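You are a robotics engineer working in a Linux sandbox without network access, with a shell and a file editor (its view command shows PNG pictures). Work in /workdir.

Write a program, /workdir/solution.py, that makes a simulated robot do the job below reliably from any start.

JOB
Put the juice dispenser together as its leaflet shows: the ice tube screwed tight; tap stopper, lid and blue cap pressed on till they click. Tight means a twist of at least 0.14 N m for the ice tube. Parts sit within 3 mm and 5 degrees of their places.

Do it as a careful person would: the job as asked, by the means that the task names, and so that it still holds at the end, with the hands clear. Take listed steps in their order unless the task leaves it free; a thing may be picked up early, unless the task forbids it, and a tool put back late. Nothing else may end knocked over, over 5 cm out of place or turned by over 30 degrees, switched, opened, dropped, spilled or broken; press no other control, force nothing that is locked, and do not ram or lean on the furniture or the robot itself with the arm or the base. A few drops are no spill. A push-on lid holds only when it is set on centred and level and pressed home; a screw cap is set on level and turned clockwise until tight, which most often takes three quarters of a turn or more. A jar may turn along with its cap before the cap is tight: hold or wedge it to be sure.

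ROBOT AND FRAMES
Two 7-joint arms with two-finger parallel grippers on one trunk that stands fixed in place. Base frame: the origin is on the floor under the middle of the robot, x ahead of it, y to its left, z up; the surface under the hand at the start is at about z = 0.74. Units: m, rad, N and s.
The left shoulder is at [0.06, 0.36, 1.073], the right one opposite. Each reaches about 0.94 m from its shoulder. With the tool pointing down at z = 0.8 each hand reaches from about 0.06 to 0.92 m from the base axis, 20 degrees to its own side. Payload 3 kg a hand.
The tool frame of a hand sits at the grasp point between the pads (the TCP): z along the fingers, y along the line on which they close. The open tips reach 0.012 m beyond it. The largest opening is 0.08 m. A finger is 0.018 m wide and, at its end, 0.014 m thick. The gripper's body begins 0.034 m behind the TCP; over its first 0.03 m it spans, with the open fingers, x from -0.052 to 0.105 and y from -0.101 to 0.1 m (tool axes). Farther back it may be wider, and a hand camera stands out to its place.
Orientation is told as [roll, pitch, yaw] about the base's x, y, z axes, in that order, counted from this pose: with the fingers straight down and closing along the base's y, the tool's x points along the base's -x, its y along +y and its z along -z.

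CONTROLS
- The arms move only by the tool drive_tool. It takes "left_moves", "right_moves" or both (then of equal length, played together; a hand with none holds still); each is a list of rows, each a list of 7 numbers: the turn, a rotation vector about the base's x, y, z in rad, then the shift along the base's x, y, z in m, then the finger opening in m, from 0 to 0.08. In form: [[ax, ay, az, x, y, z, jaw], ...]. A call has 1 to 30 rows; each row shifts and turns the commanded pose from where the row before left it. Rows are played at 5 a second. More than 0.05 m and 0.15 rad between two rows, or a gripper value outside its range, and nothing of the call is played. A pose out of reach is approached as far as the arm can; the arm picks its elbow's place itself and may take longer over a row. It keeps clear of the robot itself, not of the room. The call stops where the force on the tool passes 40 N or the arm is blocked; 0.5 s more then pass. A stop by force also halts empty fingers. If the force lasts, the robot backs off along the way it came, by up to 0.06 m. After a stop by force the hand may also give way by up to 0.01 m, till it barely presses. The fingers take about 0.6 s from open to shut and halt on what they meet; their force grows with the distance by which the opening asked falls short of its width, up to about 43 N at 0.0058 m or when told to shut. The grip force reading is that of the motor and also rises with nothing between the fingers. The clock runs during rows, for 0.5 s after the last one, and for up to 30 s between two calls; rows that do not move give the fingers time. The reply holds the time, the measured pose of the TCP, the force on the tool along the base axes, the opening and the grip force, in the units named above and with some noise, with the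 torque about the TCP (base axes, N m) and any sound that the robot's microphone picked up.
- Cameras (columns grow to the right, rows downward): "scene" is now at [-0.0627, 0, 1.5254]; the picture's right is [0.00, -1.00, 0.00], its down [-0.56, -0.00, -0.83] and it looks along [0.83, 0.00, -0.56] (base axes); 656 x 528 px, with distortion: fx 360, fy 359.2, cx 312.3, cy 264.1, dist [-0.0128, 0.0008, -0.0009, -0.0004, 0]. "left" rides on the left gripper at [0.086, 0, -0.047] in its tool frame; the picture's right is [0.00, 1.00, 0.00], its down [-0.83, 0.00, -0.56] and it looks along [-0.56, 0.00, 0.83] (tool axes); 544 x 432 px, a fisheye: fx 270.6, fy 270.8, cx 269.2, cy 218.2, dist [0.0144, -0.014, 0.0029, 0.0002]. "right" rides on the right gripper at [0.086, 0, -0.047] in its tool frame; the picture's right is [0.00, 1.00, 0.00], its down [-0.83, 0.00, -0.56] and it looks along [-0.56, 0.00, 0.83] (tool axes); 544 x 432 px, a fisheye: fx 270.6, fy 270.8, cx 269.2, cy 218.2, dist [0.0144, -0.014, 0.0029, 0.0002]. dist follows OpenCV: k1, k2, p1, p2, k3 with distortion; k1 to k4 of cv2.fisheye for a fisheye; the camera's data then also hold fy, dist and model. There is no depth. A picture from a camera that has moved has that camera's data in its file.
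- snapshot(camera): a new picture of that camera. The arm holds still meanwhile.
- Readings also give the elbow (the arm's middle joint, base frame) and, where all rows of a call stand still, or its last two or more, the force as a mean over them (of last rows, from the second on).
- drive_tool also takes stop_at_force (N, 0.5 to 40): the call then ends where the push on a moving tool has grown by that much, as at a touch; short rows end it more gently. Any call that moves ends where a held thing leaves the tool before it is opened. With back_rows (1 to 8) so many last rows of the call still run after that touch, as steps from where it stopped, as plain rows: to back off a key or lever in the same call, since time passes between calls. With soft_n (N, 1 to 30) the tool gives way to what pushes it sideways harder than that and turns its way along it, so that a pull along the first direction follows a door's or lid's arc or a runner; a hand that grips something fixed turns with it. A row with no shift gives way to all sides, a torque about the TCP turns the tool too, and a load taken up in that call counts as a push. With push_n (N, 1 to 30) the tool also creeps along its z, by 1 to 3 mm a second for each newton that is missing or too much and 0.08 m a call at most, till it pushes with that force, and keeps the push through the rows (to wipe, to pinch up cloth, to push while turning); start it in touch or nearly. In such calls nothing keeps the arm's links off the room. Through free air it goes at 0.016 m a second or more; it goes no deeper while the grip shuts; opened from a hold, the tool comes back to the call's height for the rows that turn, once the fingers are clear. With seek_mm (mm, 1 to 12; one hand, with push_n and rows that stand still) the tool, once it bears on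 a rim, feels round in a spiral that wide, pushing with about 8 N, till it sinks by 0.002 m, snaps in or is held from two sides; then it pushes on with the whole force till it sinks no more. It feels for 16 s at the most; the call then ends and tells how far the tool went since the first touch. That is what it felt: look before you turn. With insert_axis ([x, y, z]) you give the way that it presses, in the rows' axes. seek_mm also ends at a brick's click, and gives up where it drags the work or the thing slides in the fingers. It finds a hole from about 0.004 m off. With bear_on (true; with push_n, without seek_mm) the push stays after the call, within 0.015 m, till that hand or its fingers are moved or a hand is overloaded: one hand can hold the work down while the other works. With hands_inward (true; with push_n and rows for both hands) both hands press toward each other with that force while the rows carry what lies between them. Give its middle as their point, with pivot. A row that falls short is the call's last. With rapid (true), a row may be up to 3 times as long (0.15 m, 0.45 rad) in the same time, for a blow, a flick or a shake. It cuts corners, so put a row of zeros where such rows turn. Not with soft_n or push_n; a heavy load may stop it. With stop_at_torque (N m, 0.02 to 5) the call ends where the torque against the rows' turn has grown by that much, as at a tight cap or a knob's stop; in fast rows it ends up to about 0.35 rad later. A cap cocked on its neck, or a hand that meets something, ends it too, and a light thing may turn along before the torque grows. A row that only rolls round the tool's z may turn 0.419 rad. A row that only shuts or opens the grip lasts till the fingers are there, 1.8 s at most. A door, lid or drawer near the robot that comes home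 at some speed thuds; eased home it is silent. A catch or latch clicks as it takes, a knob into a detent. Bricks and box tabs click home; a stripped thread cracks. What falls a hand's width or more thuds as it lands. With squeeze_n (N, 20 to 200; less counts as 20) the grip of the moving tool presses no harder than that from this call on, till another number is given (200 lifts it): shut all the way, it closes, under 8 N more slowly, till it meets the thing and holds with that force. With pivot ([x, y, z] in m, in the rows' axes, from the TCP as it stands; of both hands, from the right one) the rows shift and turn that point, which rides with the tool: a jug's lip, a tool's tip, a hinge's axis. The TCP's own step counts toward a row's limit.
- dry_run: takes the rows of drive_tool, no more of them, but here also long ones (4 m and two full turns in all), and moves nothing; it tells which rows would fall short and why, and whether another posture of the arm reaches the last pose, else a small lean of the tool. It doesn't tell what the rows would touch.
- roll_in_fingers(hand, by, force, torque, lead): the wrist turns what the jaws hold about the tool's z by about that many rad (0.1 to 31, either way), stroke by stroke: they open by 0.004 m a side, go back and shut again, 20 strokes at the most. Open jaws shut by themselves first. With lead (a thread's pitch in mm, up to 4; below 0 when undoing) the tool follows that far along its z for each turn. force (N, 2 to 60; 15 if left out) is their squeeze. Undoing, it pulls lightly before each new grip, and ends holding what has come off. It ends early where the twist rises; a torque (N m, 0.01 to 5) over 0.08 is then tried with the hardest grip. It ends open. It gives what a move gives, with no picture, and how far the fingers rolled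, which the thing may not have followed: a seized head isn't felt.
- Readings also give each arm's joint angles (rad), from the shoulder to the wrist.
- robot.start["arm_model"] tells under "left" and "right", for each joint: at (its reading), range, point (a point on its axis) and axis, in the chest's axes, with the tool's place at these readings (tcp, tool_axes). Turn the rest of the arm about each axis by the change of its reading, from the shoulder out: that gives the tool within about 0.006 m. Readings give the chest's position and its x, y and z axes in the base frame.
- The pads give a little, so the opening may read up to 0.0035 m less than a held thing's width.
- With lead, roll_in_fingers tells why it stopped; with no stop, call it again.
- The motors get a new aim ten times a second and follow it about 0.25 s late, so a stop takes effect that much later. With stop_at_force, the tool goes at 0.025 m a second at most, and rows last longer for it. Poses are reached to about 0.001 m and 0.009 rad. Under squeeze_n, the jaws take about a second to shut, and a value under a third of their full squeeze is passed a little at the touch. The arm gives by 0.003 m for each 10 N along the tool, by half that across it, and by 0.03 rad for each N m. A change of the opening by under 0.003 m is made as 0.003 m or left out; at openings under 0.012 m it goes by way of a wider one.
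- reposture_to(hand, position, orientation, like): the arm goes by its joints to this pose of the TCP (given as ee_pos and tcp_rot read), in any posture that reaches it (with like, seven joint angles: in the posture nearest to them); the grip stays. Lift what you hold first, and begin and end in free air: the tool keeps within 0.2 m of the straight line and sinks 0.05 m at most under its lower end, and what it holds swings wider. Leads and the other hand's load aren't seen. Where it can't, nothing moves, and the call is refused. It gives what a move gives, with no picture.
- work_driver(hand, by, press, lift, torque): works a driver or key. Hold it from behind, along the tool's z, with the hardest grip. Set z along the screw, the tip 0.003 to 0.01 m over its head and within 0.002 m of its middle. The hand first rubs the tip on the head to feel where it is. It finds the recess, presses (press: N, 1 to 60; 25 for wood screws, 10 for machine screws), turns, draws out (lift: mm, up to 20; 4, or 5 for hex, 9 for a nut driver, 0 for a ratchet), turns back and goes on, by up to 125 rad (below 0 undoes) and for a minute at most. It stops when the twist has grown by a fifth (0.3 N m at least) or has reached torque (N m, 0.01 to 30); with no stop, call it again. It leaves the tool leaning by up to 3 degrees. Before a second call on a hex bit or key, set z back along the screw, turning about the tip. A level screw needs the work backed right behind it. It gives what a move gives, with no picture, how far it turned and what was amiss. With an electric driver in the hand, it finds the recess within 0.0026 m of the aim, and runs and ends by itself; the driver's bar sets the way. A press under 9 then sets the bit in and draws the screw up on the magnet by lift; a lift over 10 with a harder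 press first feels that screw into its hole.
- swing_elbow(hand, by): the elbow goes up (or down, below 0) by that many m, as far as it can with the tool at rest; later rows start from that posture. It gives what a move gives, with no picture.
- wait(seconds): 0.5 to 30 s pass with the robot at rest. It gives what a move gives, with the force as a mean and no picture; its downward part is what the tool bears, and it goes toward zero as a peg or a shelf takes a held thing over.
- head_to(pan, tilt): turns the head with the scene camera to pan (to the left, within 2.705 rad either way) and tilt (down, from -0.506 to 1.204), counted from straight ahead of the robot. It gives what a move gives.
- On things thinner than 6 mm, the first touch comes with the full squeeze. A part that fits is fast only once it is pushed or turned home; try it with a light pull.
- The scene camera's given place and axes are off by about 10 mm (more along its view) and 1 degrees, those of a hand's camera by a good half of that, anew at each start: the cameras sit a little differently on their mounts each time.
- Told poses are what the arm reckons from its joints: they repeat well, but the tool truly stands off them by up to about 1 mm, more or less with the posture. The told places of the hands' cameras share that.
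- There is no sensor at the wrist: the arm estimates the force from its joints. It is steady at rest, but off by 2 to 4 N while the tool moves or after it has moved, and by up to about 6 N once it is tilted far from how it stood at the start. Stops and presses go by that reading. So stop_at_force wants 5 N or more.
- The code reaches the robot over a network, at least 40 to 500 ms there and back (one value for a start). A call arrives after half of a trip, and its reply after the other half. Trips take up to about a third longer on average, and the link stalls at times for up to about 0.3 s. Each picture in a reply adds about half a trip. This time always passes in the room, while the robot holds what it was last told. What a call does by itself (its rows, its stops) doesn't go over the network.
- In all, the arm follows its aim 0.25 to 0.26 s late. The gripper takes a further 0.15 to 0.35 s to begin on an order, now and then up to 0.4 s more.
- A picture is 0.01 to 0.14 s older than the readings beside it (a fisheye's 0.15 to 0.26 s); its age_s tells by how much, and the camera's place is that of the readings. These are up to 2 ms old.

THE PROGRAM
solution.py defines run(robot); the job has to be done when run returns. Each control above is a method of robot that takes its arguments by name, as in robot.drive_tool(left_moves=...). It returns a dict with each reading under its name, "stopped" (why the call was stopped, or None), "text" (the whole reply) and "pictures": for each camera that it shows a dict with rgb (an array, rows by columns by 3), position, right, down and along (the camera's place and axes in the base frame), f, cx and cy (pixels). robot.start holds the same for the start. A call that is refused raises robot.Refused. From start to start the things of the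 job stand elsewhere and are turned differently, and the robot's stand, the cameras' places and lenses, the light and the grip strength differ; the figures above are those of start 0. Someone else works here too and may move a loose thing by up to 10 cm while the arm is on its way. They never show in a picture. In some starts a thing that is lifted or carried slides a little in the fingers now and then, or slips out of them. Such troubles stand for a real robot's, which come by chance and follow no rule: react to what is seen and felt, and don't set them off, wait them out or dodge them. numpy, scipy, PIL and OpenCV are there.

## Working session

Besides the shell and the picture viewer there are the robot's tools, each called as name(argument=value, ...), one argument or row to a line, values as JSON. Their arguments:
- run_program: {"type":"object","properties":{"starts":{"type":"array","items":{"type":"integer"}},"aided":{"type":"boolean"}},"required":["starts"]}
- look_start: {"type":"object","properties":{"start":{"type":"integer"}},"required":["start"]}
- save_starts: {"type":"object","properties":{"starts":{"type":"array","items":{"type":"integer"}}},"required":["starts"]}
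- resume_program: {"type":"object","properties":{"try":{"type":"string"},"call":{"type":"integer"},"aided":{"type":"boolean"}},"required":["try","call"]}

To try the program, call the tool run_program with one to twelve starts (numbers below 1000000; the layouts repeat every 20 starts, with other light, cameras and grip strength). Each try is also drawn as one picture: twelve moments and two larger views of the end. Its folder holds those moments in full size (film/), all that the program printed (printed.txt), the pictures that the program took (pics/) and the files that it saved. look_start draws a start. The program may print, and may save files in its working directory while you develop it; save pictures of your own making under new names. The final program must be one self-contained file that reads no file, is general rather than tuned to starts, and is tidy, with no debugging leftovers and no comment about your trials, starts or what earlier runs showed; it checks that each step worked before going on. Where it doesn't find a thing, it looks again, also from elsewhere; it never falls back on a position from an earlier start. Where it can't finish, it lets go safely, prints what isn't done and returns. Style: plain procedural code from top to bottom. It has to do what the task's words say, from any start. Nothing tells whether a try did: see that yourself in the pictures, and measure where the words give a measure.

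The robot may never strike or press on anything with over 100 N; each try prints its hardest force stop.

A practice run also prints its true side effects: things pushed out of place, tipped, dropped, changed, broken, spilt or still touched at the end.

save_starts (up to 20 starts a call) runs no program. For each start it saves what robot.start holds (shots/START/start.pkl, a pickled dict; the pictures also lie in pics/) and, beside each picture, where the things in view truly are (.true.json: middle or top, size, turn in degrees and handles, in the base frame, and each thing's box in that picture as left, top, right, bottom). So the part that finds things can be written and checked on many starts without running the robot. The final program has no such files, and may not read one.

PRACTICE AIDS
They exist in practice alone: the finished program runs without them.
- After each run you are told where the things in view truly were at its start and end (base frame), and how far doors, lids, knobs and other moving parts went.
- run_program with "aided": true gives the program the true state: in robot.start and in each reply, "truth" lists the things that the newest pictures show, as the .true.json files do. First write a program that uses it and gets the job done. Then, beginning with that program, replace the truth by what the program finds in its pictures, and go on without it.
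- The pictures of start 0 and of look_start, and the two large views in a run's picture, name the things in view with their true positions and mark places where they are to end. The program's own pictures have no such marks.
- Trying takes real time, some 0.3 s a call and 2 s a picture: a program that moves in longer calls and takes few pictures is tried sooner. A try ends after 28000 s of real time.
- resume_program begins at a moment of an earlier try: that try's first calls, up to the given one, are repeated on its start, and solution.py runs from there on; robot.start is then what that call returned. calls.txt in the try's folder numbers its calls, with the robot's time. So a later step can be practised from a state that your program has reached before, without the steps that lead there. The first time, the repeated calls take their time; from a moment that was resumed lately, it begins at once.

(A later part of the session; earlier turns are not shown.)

```bash
cd /workdir; cat src/20_vision.py
```

```text
# ---------------------------------------------------------------- pictures

def look(robot, camera):
    """Takes a picture at rest and returns it with all that is needed to measure in it."""
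    readings.update(robot.wait(seconds=0.5))
    picture = robot.snapshot(camera=camera)["pictures"][camera]
    axes = np.column_stack([picture["right"], picture["down"], picture["along"]])
    view = dict(picture, camera=camera, axes=Rotation.from_matrix(axes).as_matrix())
    if camera in SIDE:
        position, axes = tool(camera)
        view.update(position=position + axes @ CAMERA_AT, tool=(position, axes),
                    opening=readings[camera + "_opening"])
    return developed(view)


def developed(view):
    """Adds a smoothed picture with lifted shadows, and the slope that its grain alone causes."""
    image = cv2.GaussianBlur(16 * np.sqrt(np.float32(view["rgb"]) + 4), (0, 0), 0.7)
    slope = np.linalg.norm(np.diff(image[100:-100, 100:-100], axis=1), axis=-1)
    return dict(view, image=image, grain=max(np.percentile(slope, 35), 0.5))


def eye_of(view):
    offset = mount[view["camera"]]
    return view["position"] + view["axes"] @ offset[:3], view["axes"] @ turned(offset[3:])


def pixels(view, points):
    eye, axes = eye_of(view)
    x, y, z = np.moveaxis((points - eye) @ axes, -1, 0)
    off_axis, k = np.hypot(x, y) + 1e-9, view["dist"]
    if view["model"] == "fisheye":
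        angle = np.arctan2(off_axis, z)
        bent = angle * np.polyval([k[3], k[2], k[1], k[0], 1], np.minimum(angle, 1.3) ** 2)
    else:
        slope = off_axis / np.maximum(z, 1e-3)
        bent = slope * np.polyval([k[4], k[1], k[0], 1], np.minimum(slope, 1.5) ** 2)
    return np.stack([view["f"] * x * bent / off_axis + view["cx"],
                     view["fy"] * y * bent / off_axis + view["cy"]], -1)


def colours_at(view, points):
    return cv2.remap(view["image"], np.float32(pixels(view, points)), None, cv2.INTER_LINEAR,
                     borderMode=cv2.BORDER_REPLICATE)


def in_sight(view, points):
    """Which points lie in the picture and not behind the camera's own gripper."""
    height, width = view["rgb"].shape[:2]
    u, v = np.moveaxis(pixels(view, points), -1, 0)
    inside = (u > 3) & (u < width - 4) & (v > 3) & (v < height - 4)
    if "tool" not in view:
        return inside
    position, axes = view["tool"]
    eye = (eye_of(view)[0] - position) @ axes
    ray = (points - position) @ axes - eye
    share = (eye[0] - 9 * MM) / np.maximum(-ray[..., 0], 1e-6)
    _, y, z = np.moveaxis(eye + share[..., None] * ray, -1, 0)
    fingers = (z < 14 * MM) & (abs(y) > view["opening"] / 2 - MM) | (z < -28 * MM)
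    return inside & (np.hypot(u - view["cx"], v - view["cy"]) < 262) & ~(fingers & (share < 1.1))


def cones_of(name):
    """The slices of a thing's solid bodies, as (x, bottom z, bottom radius, top z, top radius)."""
    return [(x, *low, *high) for x, profile in SHAPES[name].get("bodies", {}).items()
            for low, high in zip(profile, profile[1:]) if high[0] > low[0]]


def hidden_by(name, pose, points, eye):
    """Which points are covered by the solid bodies of a thing."""
    start = (points - pose[0]) @ pose[1] / MM
    ray = (eye - points) @ pose[1] / MM
    rise = np.where(abs(ray[:, 2]) < 1e-6, 1e-6, ray[:, 2])
    covered = np.zeros(len(points), bool)
    for x, low, low_radius, high, high_radius in cones_of(name):
        across = start[:, :2] - (x, 0)
        ends = np.sort([(low + 0.2 - start[:, 2]) / rise, (high - 0.2 - start[:, 2]) / rise], axis=0).clip(0, 1)
        nearest = -(across * ray[:, :2]).sum(1) / ((ray[:, :2] ** 2).sum(1) + 1e-9)
        for share in (nearest.clip(*ends), *ends):
            radius = np.interp(start[:, 2] + share * rise, (low, high), (low_radius, high_radius))
            distance = np.linalg.norm(across + share[:, None] * ray[:, :2], axis=1)
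            covered |= (ends[1] > ends[0]) & (distance < radius - 0.4)
    return covered


def circle(x, z, radius):
    return (x, 0, z) + radius * toward(np.linspace(0, 2 * np.pi, 40 + int(radius)))


def curves_of(name, eye):
    """The sharp edges and the contours of a thing as chains of points, for an eye in its own frame (mm)."""
    shape = SHAPES[name]
    curves = [circle(*rim) for rim in shape.get("rims", [])]
    for x, profile in shape.get("bodies", {}).items():
        slopes = unit(np.diff([(profile[0][0], 0), *profile, (profile[-1][0], 0)], axis=0))
        for (z, radius), below, above in zip(profile, slopes, slopes[1:]):
            ring = circle(x, z, radius)
            outward = ((eye - ring) * (ring - (x, 0, z))).sum(1) / radius
            faces = [rise * outward > widening * (eye[2] - z) for rise, widening in (below, above)]
            shows = (faces[0] != faces[1]) | faces[0] & (below @ above < 0.4)
            curves.append(np.where(shows[:, None], ring, np.nan))
    rods = shape.get("rods", []) + [((x, 0, low), (x, 0, high), low_radius, high_radius)
                                    for x, low, low_radius, high, high_radius in cones_of(name)]
    for start, end, start_radius, end_radius in rods:
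        along = np.subtract(end, start)
        level = (eye - start) @ along / (along @ along)
        out = eye - start - level * along
        cosine = (start_radius + level * (end_radius - start_radius)) / (np.linalg.norm(out) + 1e-9)
        for side in (1, -1)[:2 if start_radius else 1] if abs(cosine) < 1 else ():
            normal = cosine * unit(out) + side * np.sqrt(1 - cosine ** 2) * unit(np.cross(along, out))
            curves.append(np.linspace(start + start_radius * normal, end + end_radius * normal,
                                      5 + int(np.linalg.norm(along) / 6)))
    bottom, top, corners = shape.get("plate", (0, 0, []))
    for side in (1, -1):
        for (x0, y0), (x1, y1) in zip(corners, corners[1:]):
            faces_eye = (y0 - y1) * (eye[0] - x0) + (x1 - x0) * (side * eye[1] - y0) > 0
            z = bottom if faces_eye else top
            curves.append(np.linspace((x0, side * y0, z), (x1, side * y1, z), 3 + int(np.hypot(x1 - x0, y1 - y0) / 8)))
    return curves


def outline(view, name, pose):
    """Points and steps along those edges of a thing that the picture should show."""
    eye = eye_of(view)[0]
    curves = curves_of(name, (eye - pose[0]) @ pose[1] / MM)
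    points = np.vstack([(curve[1:] + curve[:-1]) / 2 for curve in curves]) * MM @ pose[1].T + pose[0]
    steps = np.vstack([np.diff(curve, axis=0) for curve in curves]) * MM @ pose[1].T
    seen = in_sight(view, points) & ~np.isnan(points[:, 0])
    for other, other_pose in {**known, name: pose}.items():
        seen[seen] = ~hidden_by(other, other_pose, points[seen], eye)
    return points[seen], steps[seen]


def edges_near(view, name, pose, span):
    """Scans across a thing's outline, span pixels to each side in half pixels, for edges in the picture.

    Gives the points, their worth (length in pixels), how their place in the picture (pixels)
    follows a shift of the point, and the strength and exact place of the edges on each scan.
    """
    points, steps = outline(view, name, pose)
    if len(points) < 8:
        return None
    rays = points - eye_of(view)[0]
    pixel = np.linalg.norm(rays, axis=1, keepdims=True) * PIXEL
    across = np.cross(steps, unit(rays))
    worth = np.linalg.norm(across / pixel, axis=1).clip(0, 8)
    across = unit(across)
    along = np.cross(unit(rays), across)
    places = np.arange(-2 * span - 2, 2 * span + 3) / 2
    scans = points[:, None] + places[:, None] * (across * pixel)[:, None]
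    colour = sum(colours_at(view, scans + shift * (along * pixel)[:, None]) for shift in (-1.3, 0, 1.3)) / 3
    slope = np.linalg.norm(colour[:, 2:] - colour[:, :-2], axis=-1)
    before, middle, after = slope[:, :-2], slope[:, 1:-1], slope[:, 2:]
    peak = (middle > before) & (middle >= after)
    strength = peak * middle ** 2 / (middle ** 2 + (2.5 * view["grain"]) ** 2)
    place = places[2:-2] + peak * 0.25 * (after - before) / np.maximum(2 * middle - before - after, 1e-6)
    return points, worth, across / pixel, strength, place


def leverage(points, follow, frame):
    """How the points move in the picture when their thing shifts and turns in a frame."""
    return np.hstack([follow @ frame[1], np.cross(points - frame[0], follow) @ frame[1]])


def support(views, name, pose, tolerance=1.0):
    """The share of a thing's outline that has an edge in the pictures, and that outline's length."""
    found = length = 0.0
    for view in views:
        edges = edges_near(view, name, pose, int(2 * tolerance) + 1)
        if edges:
            _, worth, _, strength, place = edges
            found += worth @ (strength * np.exp(-0.5 * (place / tolerance) ** 2)).max(1)
            length += worth.sum()
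    return found / (length + 20), length


def roughly_fitted(views, name, pose, slack, frame):
    """Tries many poses within slack (shifts and turns), in ever closer rounds, and keeps the best."""
    trials = np.random.default_rng(0).uniform(-1, 1, (3000, 6))
    for narrowing in (1, 0.4, 0.15):
        steps, score = trials * slack * narrowing, np.zeros(len(trials))
        for view in views:
            distance = np.linalg.norm(frame[0] - eye_of(view)[0])
            span = int(np.clip(narrowing * (1.5 * slack[:3].max() / distance + 0.6 * slack[3:].max()) / PIXEL, 4, 50))
            edges = edges_near(view, name, pose, span)
            if edges:
                points, worth, follow, strength, _ = edges
                width = int(3 + span / 3)
                near = grey_dilation(strength, structure=-np.linspace(-1, 1, 2 * width + 1)[None] ** 2).clip(0)
                column = np.rint(2 * leverage(points, follow, frame) @ steps.T).astype(int) + 2 * span
                score += worth @ np.take_along_axis(near, column.clip(0, 4 * span), 1)
        pose = nudged(pose, steps[score.argmax()] * score.any(), frame)
    return pose


def refined(views, poses, slacks, frames, camera_slack=np.zeros(6)):
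    """Draws the outlines of things onto the nearest edges; with camera_slack the mount is fitted too."""
    names, camera = list(poses), views[0]["camera"]
    slack = np.concatenate([slacks[name] for name in names] + [camera_slack])
    moved = np.zeros(len(slack))
    for tolerance in (2.0, 1.4, 1.0, 0.7, 0.7):
        normal, pull = np.eye(len(slack)), -moved
        for view in views:
            for index, name in enumerate(names):
                edges = edges_near(view, name, poses[name], 4)
                if not edges:
                    continue
                points, worth, follow, strength, place = edges
                weights = strength / (1 + (place / tolerance) ** 2) ** 2
                best = np.arange(len(points)), weights.argmax(1)
                rows = np.zeros((len(points), len(slack)))
                rows[:, 6 * index:6 * index + 6] = leverage(points, follow, frames[name])
                rows[:, -6:] = -leverage(points, follow, eye_of(view))
                weighted = (rows * slack).T * weights[best] * worth / 4
                normal, pull = normal + weighted @ (rows * slack), pull + weighted @ place[best]
        step = np.linalg.solve(normal, pull)
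        moved += step
        steps = (step * slack).reshape(-1, 6)
        poses = {name: nudged(poses[name], steps[index], frames[name]) for index, name in enumerate(names)}
        mount[camera] = mount[camera] + steps[-1]
    return poses


def fitted(views, name, pose, slack, frame=None):
    """The pose that fits the pictures best within slack (mm and degrees, in frame or the thing's own)."""
    slack, frame = np.array(slack, float) * np.repeat([MM, DEG], 3), frame or pose
    pose = roughly_fitted(views, name, pose, slack, frame)
    return refined(views, {name: pose}, {name: slack / 2}, {name: frame})[name]


def plan_view(view, centre, half, step):
    """The picture redrawn on the level plane through centre, the plane's points, and which are seen."""
    ticks = np.arange(-half, half + step / 2, step)
    points = centre + np.stack(np.meshgrid(ticks, ticks, [0.0], indexing="ij"), -1)[:, :, 0]
    return colours_at(view, points), points, in_sight(view, points)


def likeness(view, name, position, half):
    """Maps, around position, how much the picture looks like the thing's marking circle in shape and colour."""
    height, radius, colour = SHAPES[name]["mark"]
    margin = int(radius) + 12
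    image, points, seen = plan_view(view, position + height * MM * UP, (half + margin) * MM, MM)
    x, y = np.mgrid[-margin:margin + 1, -margin:margin + 1]
    distance, angle = np.hypot(x, y), np.arctan2(y, x)
    ring = np.exp(-0.5 * ((distance - radius) / 1.2) ** 2)
    ring /= ring.sum()
    along_x, along_y = np.gradient(image, axis=(0, 1))
    energy = (along_x ** 2 + along_y ** 2).sum(-1)
    weight = seen / (energy + view["grain"] ** 2)
    roundness = (cv2.filter2D((along_x ** 2 - along_y ** 2).sum(-1) * weight, -1, ring * np.cos(2 * angle))
                 + cv2.filter2D(2 * (along_x * along_y).sum(-1) * weight, -1, ring * np.sin(2 * angle)))
    contrast = np.zeros_like(roundness)
    if colour:
        tone = 2 * np.log(image)
        if colour == "dotted":
            cue = 3 * cv2.morphologyEx(tone.mean(-1), cv2.MORPH_BLACKHAT, np.ones((7, 7))).clip(0, 0.7)
            cue = 3 * np.float64(cue)
        else:
            cue = tone @ COLOURS[colour]
        inner, outer = (cv2.filter2D(cue * seen, -1, zone / zone.sum())
                        / (cv2.filter2D(1.0 * seen, -1, zone / zone.sum()) + 1e-3)
                        for zone in (distance < 0.85 * radius, abs(distance - radius - 7) < 4.5))
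        contrast = (inner - outer).clip(-1, 1) * (cv2.filter2D(1.0 * seen, -1, ring) > 0.3)
    cut = slice(margin, -margin)
    return roundness[cut, cut], contrast[cut, cut], points[cut, cut] - height * MM * UP


def candidates(views, name, position, half, count):
    """The likeliest places of an upright thing at position's height, as (score, place), the best first."""
    score = 0
    for view in views:
        roundness, contrast, places = likeness(view, name, position, half)
        score = score + cv2.GaussianBlur(maximum_filter(roundness, 3) + 0.5 * contrast, (0, 0), 0.8)
    peaks = np.argwhere(score == maximum_filter(score, 15))
    peaks = sorted(map(tuple, peaks), key=lambda peak: -score[peak])[:count]
    return [(score[peak] / len(views), places[peak]) for peak in peaks]


def best_facing(views, name, position):
    poses = [(position, turned(angle * UP)) for angle in np.arange(0, 360, 4) * DEG]
    return max(poses, key=lambda pose: support(views, name, pose, 2.5)[0])


def find_trays(view):
    """The poses of the teal trays in a picture, from left to right."""
    step = 3 * MM
    centre = np.array([0.6, 0.1, table[view["camera"]] + 10 * MM])
    image, points, seen = plan_view(view, centre, 0.7, step)
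    red, green, blue = np.moveaxis(2 * np.log(image), -1, 0)
    teal = seen & (green - red > 0.2) & (blue - red > 0.12) & (blue - green < 0.3)
    teal = cv2.morphologyEx(np.uint8(teal), cv2.MORPH_OPEN, np.ones((3, 3)))
    teal = cv2.morphologyEx(teal, cv2.MORPH_CLOSE, np.ones((9, 9)))
    trays = []
    for contour in cv2.findContours(teal, cv2.RETR_EXTERNAL, cv2.CHAIN_APPROX_SIMPLE)[0]:
        corners = cv2.boxPoints(cv2.minAreaRect(contour))[:, ::-1] * step
        short, long = sorted(np.diff(corners[:3], axis=0), key=np.linalg.norm)
        if abs(np.linalg.norm(short) - 0.25) < 0.04 and abs(np.linalg.norm(long) - 0.29) < 0.05:
            position = points[0, 0] + [*corners.mean(0), -10 * MM]
            trays.append((position, turned(bearing(long * np.sign(long[0])) * UP)))
    return sorted(trays, key=lambda pose: -pose[0][1])
```

```bash
cd /workdir; cat src/30_motion.py src/40_find.py
```

```text
# ---------------------------------------------------------------- moving

def shoulder(hand):
    return np.array([0.06, 0.36 * SIDE[hand], 1.073])


def overreach(hand, position, axes):
    """By how much the wrist would lie beyond its comfortable reach (negative within it)."""
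    wrist = position - 0.207 * axes[:, 2] - shoulder(hand)
    return np.hypot(np.linalg.norm(wrist[:2]) - 0.088, wrist[2]) - 0.70


def within_reach(hand, position, axes):
    inward = unit((shoulder(hand) - position) * [1, 1, 0])
    while overreach(hand, position, axes) > 0 and (shoulder(hand) - position) @ inward > 0.3:
        position = position + 5 * MM * inward
    return position


def easy_heading(hand, position):
    """The heading at which the wrist is in the middle of its range."""
    return bearing(position - shoulder(hand)) - SIDE[hand] * 45 * DEG


def heading_of(hand, position, axes):
    return wrapped(bearing(axes[:, 1]) - np.pi / 2, easy_heading(hand, position))


def clearance(hand, position, axes, opening, apart_from=()):
    """The least gap between the known things and the hand, taken as balls, with what it holds."""
    half = opening / MM / 2
    balls = [(0, side * (half + out), z, radius) for side in (1, -1)
             for out, z, radius in ((6, 4, 9), (9, -12, 11), (20, -28, 12))]
    balls += [(x, y, -62, 28) for x in (-24, 20) for y in (-72, -36, 0, 36, 72)]
    balls += [(83, -15, -51, 10), (83, 15, -51, 10), (80, 0, -70, 25), (0, 0, -120, 55), (0, 0, -200, 65)]
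    centres, radii = position + np.array(balls)[:, :3] * MM @ axes.T, np.array(balls)[:, 3]
    if hand in held:
        name, grip = held[hand]
        pose, apart_from = combined((position, axes), grip), (*apart_from, name)
        for x, _, radius in room_of(name):
            rim = (x, 0, 3) + radius * toward(np.arange(12) * np.pi / 6)
            centres, radii = np.vstack([centres, pose[0] + rim * MM @ pose[1].T]), np.append(radii, [3] * 12)
    gaps = [100.0]
    for name, pose in known.items():
        if name not in apart_from:
            x, y, z = ((centres - pose[0]) @ pose[1] / MM).T
            if SHAPES[name] is TRAY:
                to_rim = abs(np.maximum(abs(x) - 142, abs(y) - 122)) - 3
                gaps += list(np.hypot(to_rim.clip(0), (z - 14).clip(0)) - radii)
            for middle, top, radius in room_of(name):
                gaps += list(np.hypot((np.hypot(x - middle, y) - radius).clip(0), (z - top).clip(0)) - radii)
    return min(gaps) * MM


def room_of(name):
    """Upright cylinders (x, top z, radius) that hold a thing."""
    return [(x, top, max(low, high)) for x, _, low, top, high in cones_of(name)] + SHAPES[name].get("bulk", [])


def noted(reply):
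    """Takes in a reply, and gives the reason of a stop, if any."""
    readings.update(reply)
    heard.extend(line for line in reply["text"].split("\n") if line.startswith("heard"))
    for hand, (name, grip) in held.items():
        known[name] = combined(tool(hand), grip)
    return reply["stopped"]


def drive(robot, hand, steps, **options):
    """Plays steps (turn and shift) with the opening kept; gives the reason of a stop, if any."""
    for first in range(0, len(steps), 30):
        rows = [[*map(float, step), float(jaw[hand])] for step in steps[first:first + 30]]
        stopped = noted(robot.drive_tool(**{hand + "_moves": rows}, **options))
        if stopped:
            return stopped
    return None


def set_jaw(robot, hand, opening, **options):
    jaw[hand] = opening
    drive(robot, hand, [np.zeros(6)], **options)


def path_between(hand, start, end, pace):
    """Poses along a straight line, turning the way round that the wrist can."""
    swing = heading_of(hand, *end) - heading_of(hand, *start)
    lean = turn_between(start[1], turned(-swing * UP) @ end[1])
    count = int(max(np.linalg.norm(end[0] - start[0]) / pace, (abs(swing) + np.linalg.norm(lean)) / 0.13)) + 1
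    return [(start[0] + share * (end[0] - start[0]), turned(share * swing * UP) @ turned(share * lean) @ start[1])
            for share in np.linspace(0, 1, count + 1)]


def steps_along(path):
    return [[*turn_between(a[1], b[1]), *(b[0] - a[0])] for a, b in zip(path, path[1:])]


def move(robot, hand, position, axes=None):
    """Goes in a straight line through free air."""
    end = position, tool(hand)[1] if axes is None else axes
    stopped = drive(robot, hand, steps_along(path_between(hand, tool(hand), end, 0.03 if hand in held else 0.045)))
    if stopped:
        raise RuntimeError(f"the {hand} hand was stopped: {stopped}")


def feel(robot, hand, position, axes, pace, force):
    """Goes slowly in a straight line and tells whether it was stopped by a touch."""
    return bool(drive(robot, hand, steps_along(path_between(hand, tool(hand), (position, axes), pace)),
                      stop_at_force=force))


def rise(robot, hand, by):
    position, axes = tool(hand)
    move(robot, hand, position + by * UP, axes)


def travel(robot, hand, position, axes, lowest=0.0):
    """Rises till the way across is clear, goes across and comes down."""
    start, goal = tool(hand), (position, axes)
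    for height in np.arange(max(lowest, min(start[0][2], position[2])), 1.25, 0.015):
        ends = [(within_reach(hand, np.array([*place[:2], height]), turn), turn) if place[2] < height - MM
                else (place, turn) for place, turn in (start, goal)]
        if all(clearance(hand, *pose, jaw[hand]) > 12 * MM for pose in path_between(hand, *ends, 0.02)):
            break
    for waypoint in (*ends, goal):
        if np.linalg.norm(waypoint[0] - tool(hand)[0]) > 2 * MM or waypoint[1] is axes is not start[1] and \
                np.linalg.norm(turn_between(tool(hand)[1], axes)) > DEG:
            move(robot, hand, *waypoint)


def park(robot, hand):
    tray = known.get("tank tray" if hand == "left" else "parts tray")
    sideways = tray[0][1] + 0.08 * SIDE[hand] if tray else 0.42 * SIDE[hand]
    travel(robot, hand, np.array([0.36, sideways, 1.1]), pointing(0), 0 if tray else 1.06)


def view_from(robot, hand, target, heading, tilt, distance, lowest):
    axes = pointing(heading * DEG, tilt * DEG)
    position = target - axes @ (CAMERA_AT + distance * CAMERA_ALONG)
    position[2] = max(position[2], lowest)
    position = within_reach(hand, position, axes)
    while clearance(hand, position, axes, jaw[hand]) < 20 * MM:
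        position = within_reach(hand, position + 10 * MM * UP, axes)
    travel(robot, hand, position, axes, lowest)
    return look(robot, hand)


# ---------------------------------------------------------------- finding things

def rest_height(camera, name):
    return table[camera] + SHAPES[name]["rest"] * MM


def is_there(views, name, pose):
    """Whether the pictures show the thing in that pose, in outline and colour."""
    share, length = support(views, name, pose)
    contrast = 1
    if name in ("grid", "stopper", "lid", "cap"):
        contrast = max(likeness(view, name, pose[0], 1)[1].max() for view in views)
    trace("is_there", name, pose, share=share, length=length, contrast=contrast)
    return share > 0.5 and contrast > 0.25


def found(views, name, around, half):
    """Searches pictures for an upright thing within half (mm) of a place; gives the best score and pose."""
    results = []
    for score, position in candidates(views, name, around, half, 3):
        if not results or score > 0.7 * results[0][0]:
            pose = best_facing(views, name, position) if name in FACING else (position, np.eye(3))
            pose = fitted(views, name, pose, (5, 5, 1, 0, 0, 6 * (name in FACING)))
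            results.append((score, support(views, name, pose)[0], pose))
    score, share, pose = max(results, key=lambda result: result[0] * result[1])
    trace("found", name, pose, score=score, share=share)
    return score * share, pose


def rough_place(view, name, around):
    """Where a round thing seems to be to a camera that is not yet calibrated."""
    spots = [spot for lift in (-12, 0, 12) for spot in candidates([view], name, around + lift * MM * UP, 130, 1)]
    position = max(spots, key=lambda spot: spot[0])[1]
    ray = unit(position + SHAPES[name]["mark"][0] * MM * UP - eye_of(view)[0])
    frame = position, Rotation.align_vectors([ray], [UP])[0].as_matrix()
    return fitted([view], name, (position, np.eye(3)), (5, 5, 30, 0, 0, 0), frame)[0]


def calibrate(views, anchor, around, names):
    """Works out how a hand's camera sits on its mount, from pictures of the same things taken from all sides."""
    hand = views[0]["camera"]
    mount[hand] = np.zeros(6)
    around = np.array([*around[:2], rest_height(hand, anchor)])
    places = [rough_place(view, anchor, around) for view in views]

    def misfit(guess):
        errors = [(place + view["axes"] @ guess[3:] - guess[:3]) / (2 * MM) for view, place in zip(views, places)]
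        return np.concatenate([*errors, guess[3:] / (20 * MM), [(guess[2] - around[2]) / MM]])

    rough = least_squares(misfit, [*np.median(places, 0), 0, 0, 0], loss="soft_l1", x_scale=MM)
    mount[hand][:3] = rough.x[3:]
    poses = {}
    for name in names:
        score, pose = found(views, name, np.array([*rough.x[:2], rest_height(hand, name)]), 10 if poses == {} else 260)
        if score > 0.3:
            known[name] = poses[name] = pose
    slacks = {name: np.array([5 * MM, 5 * MM, 0.2 * MM, 0, 0, 5 * DEG * (name in FACING)]) for name in poses}
    for _ in range(2):
        poses = refined(views, poses, slacks, poses, np.repeat([10 * MM, DEG], 3))
        known.update(poses)
    table[hand] += np.mean([pose[0][2] - rest_height(hand, name) for name, pose in poses.items()])
    trace("mount " + hand, None, None, shift=mount[hand][:3] / MM, turn=mount[hand][3:] / DEG, rough=rough.fun[:-4].std() * 2, table=table[hand] / MM)
    return names[0] in poses and all(support([view], names[0], poses[names[0]])[0] > 0.65 for view in views)


def survey(robot):
    """Finds the trays, calibrates both hand cameras and finds all parts."""
    for hand in SIDE:
        park(robot, hand)
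    trays = find_trays(look(robot, "scene"))
    known["tank tray"], known["parts tray"] = trays
    gap = (trays[0][0] + trays[1][0]) / 2
    views = [view_from(robot, "left", gap + 0.09 * UP, *how, 0.96)
             for how in ((0, 20, 0.22), (45, 0, 0.25), (-45, -20, 0.25), (-100, 0, 0.22))]
    calibrate(views, "column", gap, ["stand"])
    views = [view_from(robot, "left", trays[0][0] + 0.11 * UP, *how, 0.98) for how in ((-30, 0, 0.25), (20, -15, 0.25))]
    for name in ("tank", "tube"):
        known[name] = found(views, name, np.array([*trays[0][0][:2], rest_height("left", name)]), 220)[1]
    known["tank tray"] = fitted(views, "tank tray", known["tank tray"], (35, 35, 0, 0, 0, 5))
    trace("tray", "tank tray", known["tank tray"])
    park(robot, "left")
    views = [view_from(robot, "right", trays[1][0] + 0.02 * UP, *how)
             for how in ((-45, 0, 0.25, 0.9), (0, 25, 0.22, 0.85), (45, -20, 0.25, 0.9), (100, 0, 0.2, 0.9))]
    calibrate(views, "lid", trays[1][0], ["lid", "cup", "grid", "stopper", "cap"])
    known["parts tray"] = fitted(views, "parts tray", known["parts tray"], (35, 35, 0, 0, 0, 5))
    trace("tray", "parts tray", known["parts tray"])
    known["grid's peg"], known["stopper's peg"] = known["grid"], known["stopper"]


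def seen_again(view, name):
    """Measures a thing anew where it was, or searches the picture for it; tells whether it is there."""
    pose = fitted([view], name, known[name], (7, 7, 0.3, 0, 0, 4 * (name in FACING)))
    if not is_there([view], name, pose):
        pose = found([view], name, known[name][0], 130)[1]
        if not is_there([view], name, pose):
            return False
    known[name] = pose
    return True


def measure_grip(view):
    """Measures how the part lies in the fingers."""
    hand = view["camera"]
    name = held[hand][0]
    pose = fitted([view], name, known[name], (5, 2, 6, 2, 5, 2), view["tool"])
    share, length = support([view], name, pose)
    old = held[hand][1]
    known[name], held[hand] = pose, (name, relative(view["tool"], pose))
    trace("grip", name, pose, share=share, length=length, shift=(held[hand][1][0] - old[0]) / MM, turn=turn_between(old[1], held[hand][1][1]) / DEG)
```

```bash
cd /workdir; cat src/50_job.py dev/log.py dev/off.py dev/ov.py dev/t3.py
```

```text
# ---------------------------------------------------------------- the steps of the job

def turn_stand(robot):
    """Turns the stand by its fork till the tap's side faces the robot, where both hands can work at it."""
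    hand, wanted = "left", -160 * DEG
    for _ in range(4):
        position, axes = known["stand"]
        facing, middle = bearing(axes[:, 0]), position + 35 * MM * axes[:, 0]
        gap = (known["tank tray"][0] + known["parts tray"][0]) / 2
        goal = np.array([min(middle[0], max(0.62, gap[0] - 0.055)), gap[1], middle[2]])
        turn = wrapped(wanted - facing)
        if abs(turn + 5 * DEG) < 20 * DEG and np.linalg.norm(goal - middle) < 0.05:
            return
        fork = position + axes @ (67 * MM, 0, 130 * MM)
        easy = easy_heading(hand, middle)
        heading = min(facing + np.pi * np.arange(-3, 4), key=lambda angle: abs(angle + turn / 2 - easy))
        jaw[hand] = 0.05
        travel(robot, hand, fork + 0.09 * UP, pointing(heading))
        if not seen_again(look(robot, hand), "stand"):
            raise RuntimeError("the stand is not in sight")
        measured = combined(known["stand"], relative((position, axes), (fork, pointing(heading))))
        if np.linalg.norm(measured[0] - fork) > 6 * MM:
            continue
        move(robot, hand, measured[0] + 0.03 * UP, measured[1])
        if feel(robot, hand, *measured, 5 * MM, 8):
            raise RuntimeError("the fingers touched the stand too early")
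        set_jaw(robot, hand, 0, squeeze_n=200)
        start = tool(hand)
        lifted = [(start[0] + share * 12 * MM * UP, start[1]) for share in (0, 0.33, 0.67, 1, 1)]
        shifted = [(lifted[-1][0] + share * (goal - middle), start[1]) for share in np.linspace(0, 1, 9)]
        pivot = goal, np.eye(3)
        swung = [nudged(shifted[-1], np.array([0, 0, 0, 0, 0, angle]), pivot)
                 for angle in np.linspace(0, turn, 2 + int(abs(turn) / 0.09))]
        lowered = [(swung[-1][0] - share * 12 * MM * UP, swung[-1][1]) for share in (0.33, 0.67, 1)]
        stopped = drive(robot, hand, steps_along(lifted + shifted + swung + lowered))
        trace("turned " + str(stopped), None, None)
        known["stand"] = combined(tool(hand), relative(start, known["stand"]))
        known["stand"] = np.array([*known["stand"][0][:2], position[2]]), turned(bearing(known["stand"][1][:, 0]) * UP)
        set_jaw(robot, hand, 0.05)
        rise(robot, hand, 0.06)
        view = view_from(robot, hand, known["stand"][0] + 0.08 * UP, 0, 0, 0.25, 0.95)
        if not seen_again(view, "stand"):
            raise RuntimeError("the stand is not in sight")
    raise RuntimeError("the stand could not be turned")


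def seat_of(name):
    """The pose that a part has in its place."""
    x, z = PARTS[name]["seat"]
    position, axes = known[PARTS[name]["on"]]
    return position + axes @ (x * MM, 0, z * MM), axes


def working_heading(name):
    """The heading of the hand as it sets a part in."""
    if name in ("cup", "grid", "stopper"):
        return bearing(-seat_of(name)[1][:, 0])
    hand = PARTS[name]["hand"]
    return bearing(seat_of(name)[0] - shoulder(hand)) * (hand == "right")


def grasp_at(name, pose, heading, tilt):
    """The tool's pose that grips a part; the tank is taken by its wall, the others across their middle."""
    height = (PARTS[name]["tips"] + 12 * np.cos(tilt) + 9 * np.sin(tilt)) * MM
    if name == "tank":
        return combined(pose, (np.array([0, -59.7 * MM, height]), pointing(np.pi) @ turned([3 * DEG, 0, 0])))
    return pose[0] + height * pose[1][:, 2], pointing(heading, tilt)


def best_grasp(name):
    """The heading and tilt that keep the hand clearest of other things and within reach here and at the seat."""
    part = PARTS[name]
    hand, over_seat = part["hand"], (seat_of(name)[0] + (part["lead_in"] + 12) * MM * UP, np.eye(3))
    outward = bearing(known[name][0] - shoulder(hand))

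    def cost(choice):
        position, axes = grasp_at(name, known[name], *choice)
        beyond = max(overreach(hand, position, axes), overreach(hand, position + 0.07 * UP, axes),
                     overreach(hand, *grasp_at(name, over_seat, working_heading(name), choice[1])), 0)
        room = clearance(hand, position, axes, part["opening"] * MM, (name, name + "'s peg"))
        return (3 * beyond - min(room, 8 * MM)) / MM + abs(choice[0] - outward / 2) + 3 * choice[1]

    headings = outward + np.arange(-100, 101, 10) * DEG
    return min(((heading, tilt * DEG) for heading in headings for tilt in part["tilts"]), key=cost)


def pick(robot, name):
    part = PARTS[name]
    hand = part["hand"]
    jaw[hand] = part["opening"] * MM
    for _ in range(4):
        how = best_grasp(name)
        position, axes = grasp_at(name, known[name], *how)
        trace("grasp", None, None, how=np.array(how) / DEG, room=clearance(hand, position, axes, jaw[hand], (name, name + "'s peg")) / MM, reach=overreach(hand, position, axes) / MM)
        travel(robot, hand, position + 0.07 * UP, axes)
        if not seen_again(look(robot, hand), name):
            raise RuntimeError(f"the {name} is not in sight")
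        goal = grasp_at(name, known[name], *how)
        if np.linalg.norm(goal[0] - position) < 8 * MM:
            break
    move(robot, hand, goal[0] + 0.035 * UP, goal[1])
    if feel(robot, hand, *goal, 5 * MM, 8):
        raise RuntimeError(f"the hand touched something on its way to the {name}")
    grip = relative(tool(hand), known[name])
    set_jaw(robot, hand, 0, squeeze_n=part["squeeze"])
    trace("shut", None, None, opening=readings[hand + "_opening"] / MM, off=(tool(hand)[0] - goal[0]) / MM)
    if abs(readings[hand + "_opening"] / MM - part["width"]) > 2.5:
        raise RuntimeError(f"the fingers did not close on the {name}")
    held[hand] = name, grip
    rise(robot, hand, 0.035)


def tool_over_seat(name, height):
    """The tool's pose that holds the part upright, at height over its place."""
    hand = PARTS[name]["hand"]
    offset, grip_axes = held[hand][1]
    position, axes = seat_of(name)
    if name == "tank":
        tool_axes = axes @ grip_axes.T
    else:
        upward = grip_axes[:, 2]
        sideways = unit(np.array([0, 1, 0]) - upward[1] * upward)
        tool_axes = turned(working_heading(name) * UP) @ np.array([np.cross(sideways, upward), sideways, upward])
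    return position + height * UP - tool_axes @ offset, tool_axes


def set_in(robot, name):
    """Carries the held part over its place, measures both and lowers it till it rests."""
    part = PARTS[name]
    hand, (back, sideways, up) = part["hand"], np.array(part["peek"]) * MM
    position, axes = tool_over_seat(name, up)
    heading = heading_of(hand, position, axes)
    position = position - back * toward(heading) + SIDE[hand] * sideways * toward(heading + np.pi / 2)
    travel(robot, hand, within_reach(hand, position, axes), axes)
    view = look(robot, hand)
    measure_grip(view)
    if not seen_again(view, part["on"]):
        raise RuntimeError(f"the {part['on']} is not in sight")
    hover = (part["lead_in"] + 10) * MM
    position, axes = tool_over_seat(name, hover)
    if back:
        move(robot, hand, position - 0.6 * back * toward(heading), axes)
    else:
        move(robot, hand, within_reach(hand, np.array([*position[:2], tool(hand)[0][2]]), axes), axes)
    move(robot, hand, position, axes)
    view = look(robot, hand)
    measure_grip(view)
    again = fitted([view], part["on"], known[part["on"]], (4, 4, 1, 0, 0, 2 * (part["on"] in FACING)))
    is_there([view], part["on"], again)
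    move(robot, hand, *tool_over_seat(name, hover - 7 * MM))
    touched = feel(robot, hand, *tool_over_seat(name, -3 * MM), 2 * MM, 6)
    proud = (known[name][0] - seat_of(name)[0]) / MM
    trace("lowered", None, None, touched=touched, proud=proud, force=np.array(readings[hand + "_wrist_force"]), heard=str(heard))
    if proud[2] > part["play"] + 3:
        raise RuntimeError(f"the {name} did not go into its place")


def press_home(robot, name):
    hand = PARTS[name]["hand"]
    for force in (27, 30):
        if not any("snap" in sound for sound in heard):
            drive(robot, hand, [np.zeros(6)] * 20, push_n=force, insert_axis=[0, 0, -1])
            trace("pressed", None, None, proud=(known[name][0] - seat_of(name)[0]) / MM, force=np.array(readings[hand + "_wrist_force"]), heard=str(heard))
    if not any("snap" in sound for sound in heard):
        raise RuntimeError(f"the {name} did not click")


def screw_tight(robot):
    del held["left"]
    for _ in range(3):
        reply = robot.roll_in_fingers(hand="left", by=20, force=20, torque=0.35, lead=2)
        stopped = noted(reply) or ""
        trace("rolled", None, None, rolled=str(reply["fingers rolled"]), stopped=stopped, heard=str(heard))
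        if "torque" in stopped:
            return
    raise RuntimeError("the tube did not get tight")


def let_go(robot, name):
    """Opens the fingers and draws the hand back to where it sees the part."""
    part = PARTS[name]
    hand = part["hand"]
    held.pop(hand, None)
    set_jaw(robot, hand, part["opening"] * MM)
    position, axes = tool(hand)
    back = part["peek"][0] * MM * toward(heading_of(hand, position, axes))
    if back.any():
        move(robot, hand, position - 0.6 * back + 0.02 * UP)
    move(robot, hand, within_reach(hand, position - 0.6 * back + 0.08 * UP, axes))


def in_place(robot, name):
    """Looks whether a part sits in its place."""
    view = look(robot, PARTS[name]["hand"])
    seat = seat_of(name)
    pose = fitted([view], name, seat, (4, 4, 4, 2, 2, 5 * (name in FACING)))
    there = is_there([view], name, pose)
    trace("seat", None, None, off=(pose[0] - seat[0]) / MM, turn=turn_between(seat[1], pose[1]) / DEG)
    known[name] = fitted([view], name, seat, (4, 4, 0.5, 0, 0, 5 * (name in FACING)))
    return there


def hold_tank(robot):
    """Bears on the back of the tank's rim, so that the push on the tap cannot tip it."""
    hand = "left"
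    position, axes = known["tank"]
    rim = position + axes @ (-60.5 * MM, 0, 135 * MM) + 15 * MM * UP
    tool_axes = pointing(bearing(axes[:, 1]), 25 * DEG)
    jaw[hand] = 0.0
    travel(robot, hand, rim + 0.025 * UP, tool_axes)
    touched = feel(robot, hand, rim - 6 * MM * UP, tool_axes, 2 * MM, 6)
    trace("hold", None, None, touched=touched, off=(tool(hand)[0] - rim) / MM)
    drive(robot, hand, [np.zeros(6)] * 8, push_n=15, insert_axis=[0, 0, -1], bear_on=True)
    trace("hold", None, None, off=(tool(hand)[0] - rim) / MM, force=np.array(readings[hand + "_wrist_force"]))


def run(robot):
    readings.update(robot.start)
    for camera in ("scene", *SIDE):
        mount[camera], table[camera] = np.zeros(6), 0.74
    jaw.update(left=0.08, right=0.08)
    survey(robot)
    park(robot, "right")
    turn_stand(robot)
    last = "left"
    for name, part in PARTS.items():
        print("=====", name)
        if name == "stopper":
            hold_tank(robot)
        elif last != part["hand"]:
            park(robot, last)
        last = part["hand"]
        pick(robot, name)
        heard.clear()
        set_in(robot, name)
        if name in PRESSED:
            press_home(robot, name)
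        if name == "tube":
            screw_tight(robot)
        let_go(robot, name)
        in_place(robot, name)
        if name == "stopper":
            rise(robot, "left", 0.05)
    park(robot, last)


# ---- development logging
import pickle as _pickle, copy as _copy, traceback as _tb
_views = []
_look = look
_truth = {}
_TN={'stand':'dispenser stand','cup':'drip cup','grid':'drip grid','tank':'dispenser tank','stopper':'tap stopper','tube':'ice tube','lid':'dispenser lid','cap':'ice tube cap','parts tray':'dispenser parts tray','tank tray':'dispenser tank tray'}
_log = open('trace.txt', 'w')
def print(*a):
    _log.write(' '.join(map(str, a)) + '\n'); _log.flush()
def look(robot, camera):
    snap = robot.snapshot
    got = {}
    class P:
        def wait(self, **k): return robot.wait(**k)
        def snapshot(self, **k):
            got.update(snap(**k)); return got
    view = _look(P(), camera)
    t = got.get('truth') or []
    for e in t: _truth[e['name']] = e
    d = {k: v for k, v in view.items() if k not in ('image', 'grain', 'rgb')}
    d.update(png=cv2.imencode('.png', view['rgb'][:, :, ::-1])[1], truth=t, known=_copy.deepcopy(known), held=_copy.deepcopy(held), mount=_copy.deepcopy(mount), table=dict(table), clock=readings['clock'], told=got['pictures'][camera]['position'])
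    _pickle.dump(d, open('view%03d.pkl' % len(_views), 'wb'))
    print('[view %d %s t=%.0f call %d]' % (len(_views), camera, readings['clock'], _calls[0]))
    _views.append(1)
    return view
def _fmt(v):
    if isinstance(v, np.ndarray): return '(' + ' '.join('%.1f' % x for x in v) + ')'
    if isinstance(v, (float, np.floating)): return '%.2f' % v
    return str(v)
def trace(tag, name, pose, **k):
    s = '  ' + tag + ' ' + (name or '')
    t = _truth.get(_TN.get(name))
    if t and pose is not None:
        a = np.radians(t['yaw'] - 90); c = np.array([*t['centre'][:2], t['foot_top_z'][0]])
        mid = pose[0] + pose[1] @ np.array([{'stand': 0.035, 'tank': 0.0235}.get(name, 0), 0, t['size'][2] / 2])
        s += ' ERR' + _fmt((mid - t['centre']) / MM)
        if name in FACING: s += ' yaw %.1f' % (wrapped(bearing(pose[1][:, 0]) - a) / DEG)
        tilt = np.degrees(np.arccos(min(1, pose[1][2, 2])))
        if tilt > 0.05 or t['tilt']: s += ' tilt %.1f/%s' % (tilt, t['tilt'])
    elif pose is not None: s += ' at' + _fmt(pose[0] / MM)
    print(s + ' ' + ' '.join(a + '=' + _fmt(b) for a, b in k.items()))
_calls = [0]
_run = run
def run(robot):
    class W:
        start = robot.start
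        Refused = robot.Refused
        def __getattr__(self, n):
            f = getattr(robot, n)
            def g(**k):
                r = f(**k); _calls[0] += 1
                odd = [l for l in r.get('text', '').split('\n') if l.startswith(('stopped', 'heard')) or 'short' in l]
                if odd and n != 'dry_run': print('    <call %d %s t=%s: %s>' % (_calls[0], n, r.get('clock'), ' | '.join(odd)[:230]))
                return r
            return g
    try:
        _run(W())
    except Exception:
        print(_tb.format_exc()[-900:])
    import builtins
    builtins.print(''.join(l for l in open('trace.txt') if not l.startswith((' ', '[', '='))) [-600:])
import sys, glob, pickle, time, json
import numpy as np, cv2
sys.path.insert(0,'dev')
src=''.join(open(f).read() for f in sorted(glob.glob('src/*.py')))
def trace(*a,**k): pass
exec(compile(src,'src','exec'))
np.set_printoptions(precision=2,suppress=True,linewidth=170)
TN={'stand':'dispenser stand','cup':'drip cup','grid':'drip grid','tank':'dispenser tank','stopper':'tap stopper','tube':'ice tube','lid':'dispenser lid','cap':'ice tube cap','parts tray':'dispenser parts tray','tank tray':'dispenser tank tray'}
def true_pose(truth,name):
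    t=[e for e in truth if e['name']==TN[name]]
    if not t: return None
    t=t[0]; a=np.radians(t['yaw']-90); c=np.array([*t['centre'][:2],t['foot_top_z'][0]])
    c=c-{'stand':0.035,'tank':0.0235}.get(name,0)*toward(a)
    return c,turned(a*UP)
def load_view(f):
    d=pickle.load(open(f,'rb')); d['rgb']=cv2.imdecode(d['png'],1)[:,:,::-1].copy(); d['file']=f
    return developed(d)
def load_run(d): return [load_view(f) for f in sorted(glob.glob(d+'/**/view*.pkl',recursive=True))]
def reset():
    for c in ('scene','left','right'): mount[c],table[c]=np.zeros(6),0.74
    known.clear(); held.clear()
def draw(view,poses,sc=2,crop=None):
    im=cv2.resize(view['rgb'][:,:,::-1],None,fx=sc,fy=sc,interpolation=cv2.INTER_CUBIC); allu=[]
    for n,p in poses.items():
        e=edges_near(view,n,p,3)
        if not e: continue
        hit=(e[3]*np.exp(-0.5*e[4]**2)).max(1)
        u=(pixels(view,e[0])+0.5)*sc-0.5; allu.append(u)
        for q,h in zip(u,hit): cv2.circle(im,(int(round(q[0]*4)),int(round(q[1]*4))),4,(0,255,0) if h>0.45 else (255,0,255),-1,cv2.LINE_AA,2)
    if crop and allu:
        u=np.vstack(allu); lo=np.maximum(u.min(0)-crop,0).astype(int); hi=(u.max(0)+crop).astype(int); im=im[lo[1]:hi[1],lo[0]:hi[0]]
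    return im[::-1,::-1].copy() if view['camera']!='scene' else im
from vis import tile
# usage: ov.py out cols scale  run:view:name[,name][:t]   (t: draw at the true pose)
exec(open('dev/off.py').read())
out,cols,sc=sys.argv[1],int(sys.argv[2]),float(sys.argv[3]); ims=[]
for a in sys.argv[4:]:
    r,k,names,*o=a.split(':'); v=load_view(f'runs/{r}/view{int(k):03d}.pkl')
    reset(); mount.update(v['mount']); known.update(v['known']); held.update(v['held'])
    poses={}
    for n in filter(None,names.split(',')):
        p=known.get(n)
        if o and o[0]=='t': p=true_pose(v['truth'],n)
        elif o and o[0]=='f': p=fitted([v],n,p,(5,2,6,2,5,2),v['tool']) if v['camera'] in held and held[v['camera']][0]==n else fitted([v],n,p,(7,7,1,0,0,4))
        poses[n]=known[n]=p
    im=draw(v,poses,sc,int(14*sc)); cv2.putText(im,a.split('_')[-1],(3,12),0,0.45,(0,255,255),1); ims.append(im)
tile(ims,cols,out,1700)
exec(open('dev/off.py').read())
def trace(tag,n,p,**k):
    if tag.startswith('mount'): print('  ',tag,k)
out={}
for d in sys.argv[1:]:
    V=load_run(d); reset(); T=sum((v['truth'] for v in V),[])
    tr=find_trays(V[0]); gap=(tr[0][0]+tr[1][0])/2
    print('==',d)
    for vs,a,c,o in ((V[1:5],'column',gap,['stand']),(V[7:11],'lid',tr[1][0],('lid','cup','grid','stopper','cap'))):
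        t0=time.time(); ok=calibrate(vs,a,c,o); h=vs[0]['camera']
        print('     ',ok,'t %.1f'%(time.time()-t0),' '.join(n+str(((known[n][0]-true_pose(T,n)[0])/MM).round(1)) for n in o),np.array([support([v],o[0],known[o[0]])[0] for v in vs]))
    out[d]=(dict(mount),dict(known))
pickle.dump(out,open('dev/cal.pkl','wb'))
```

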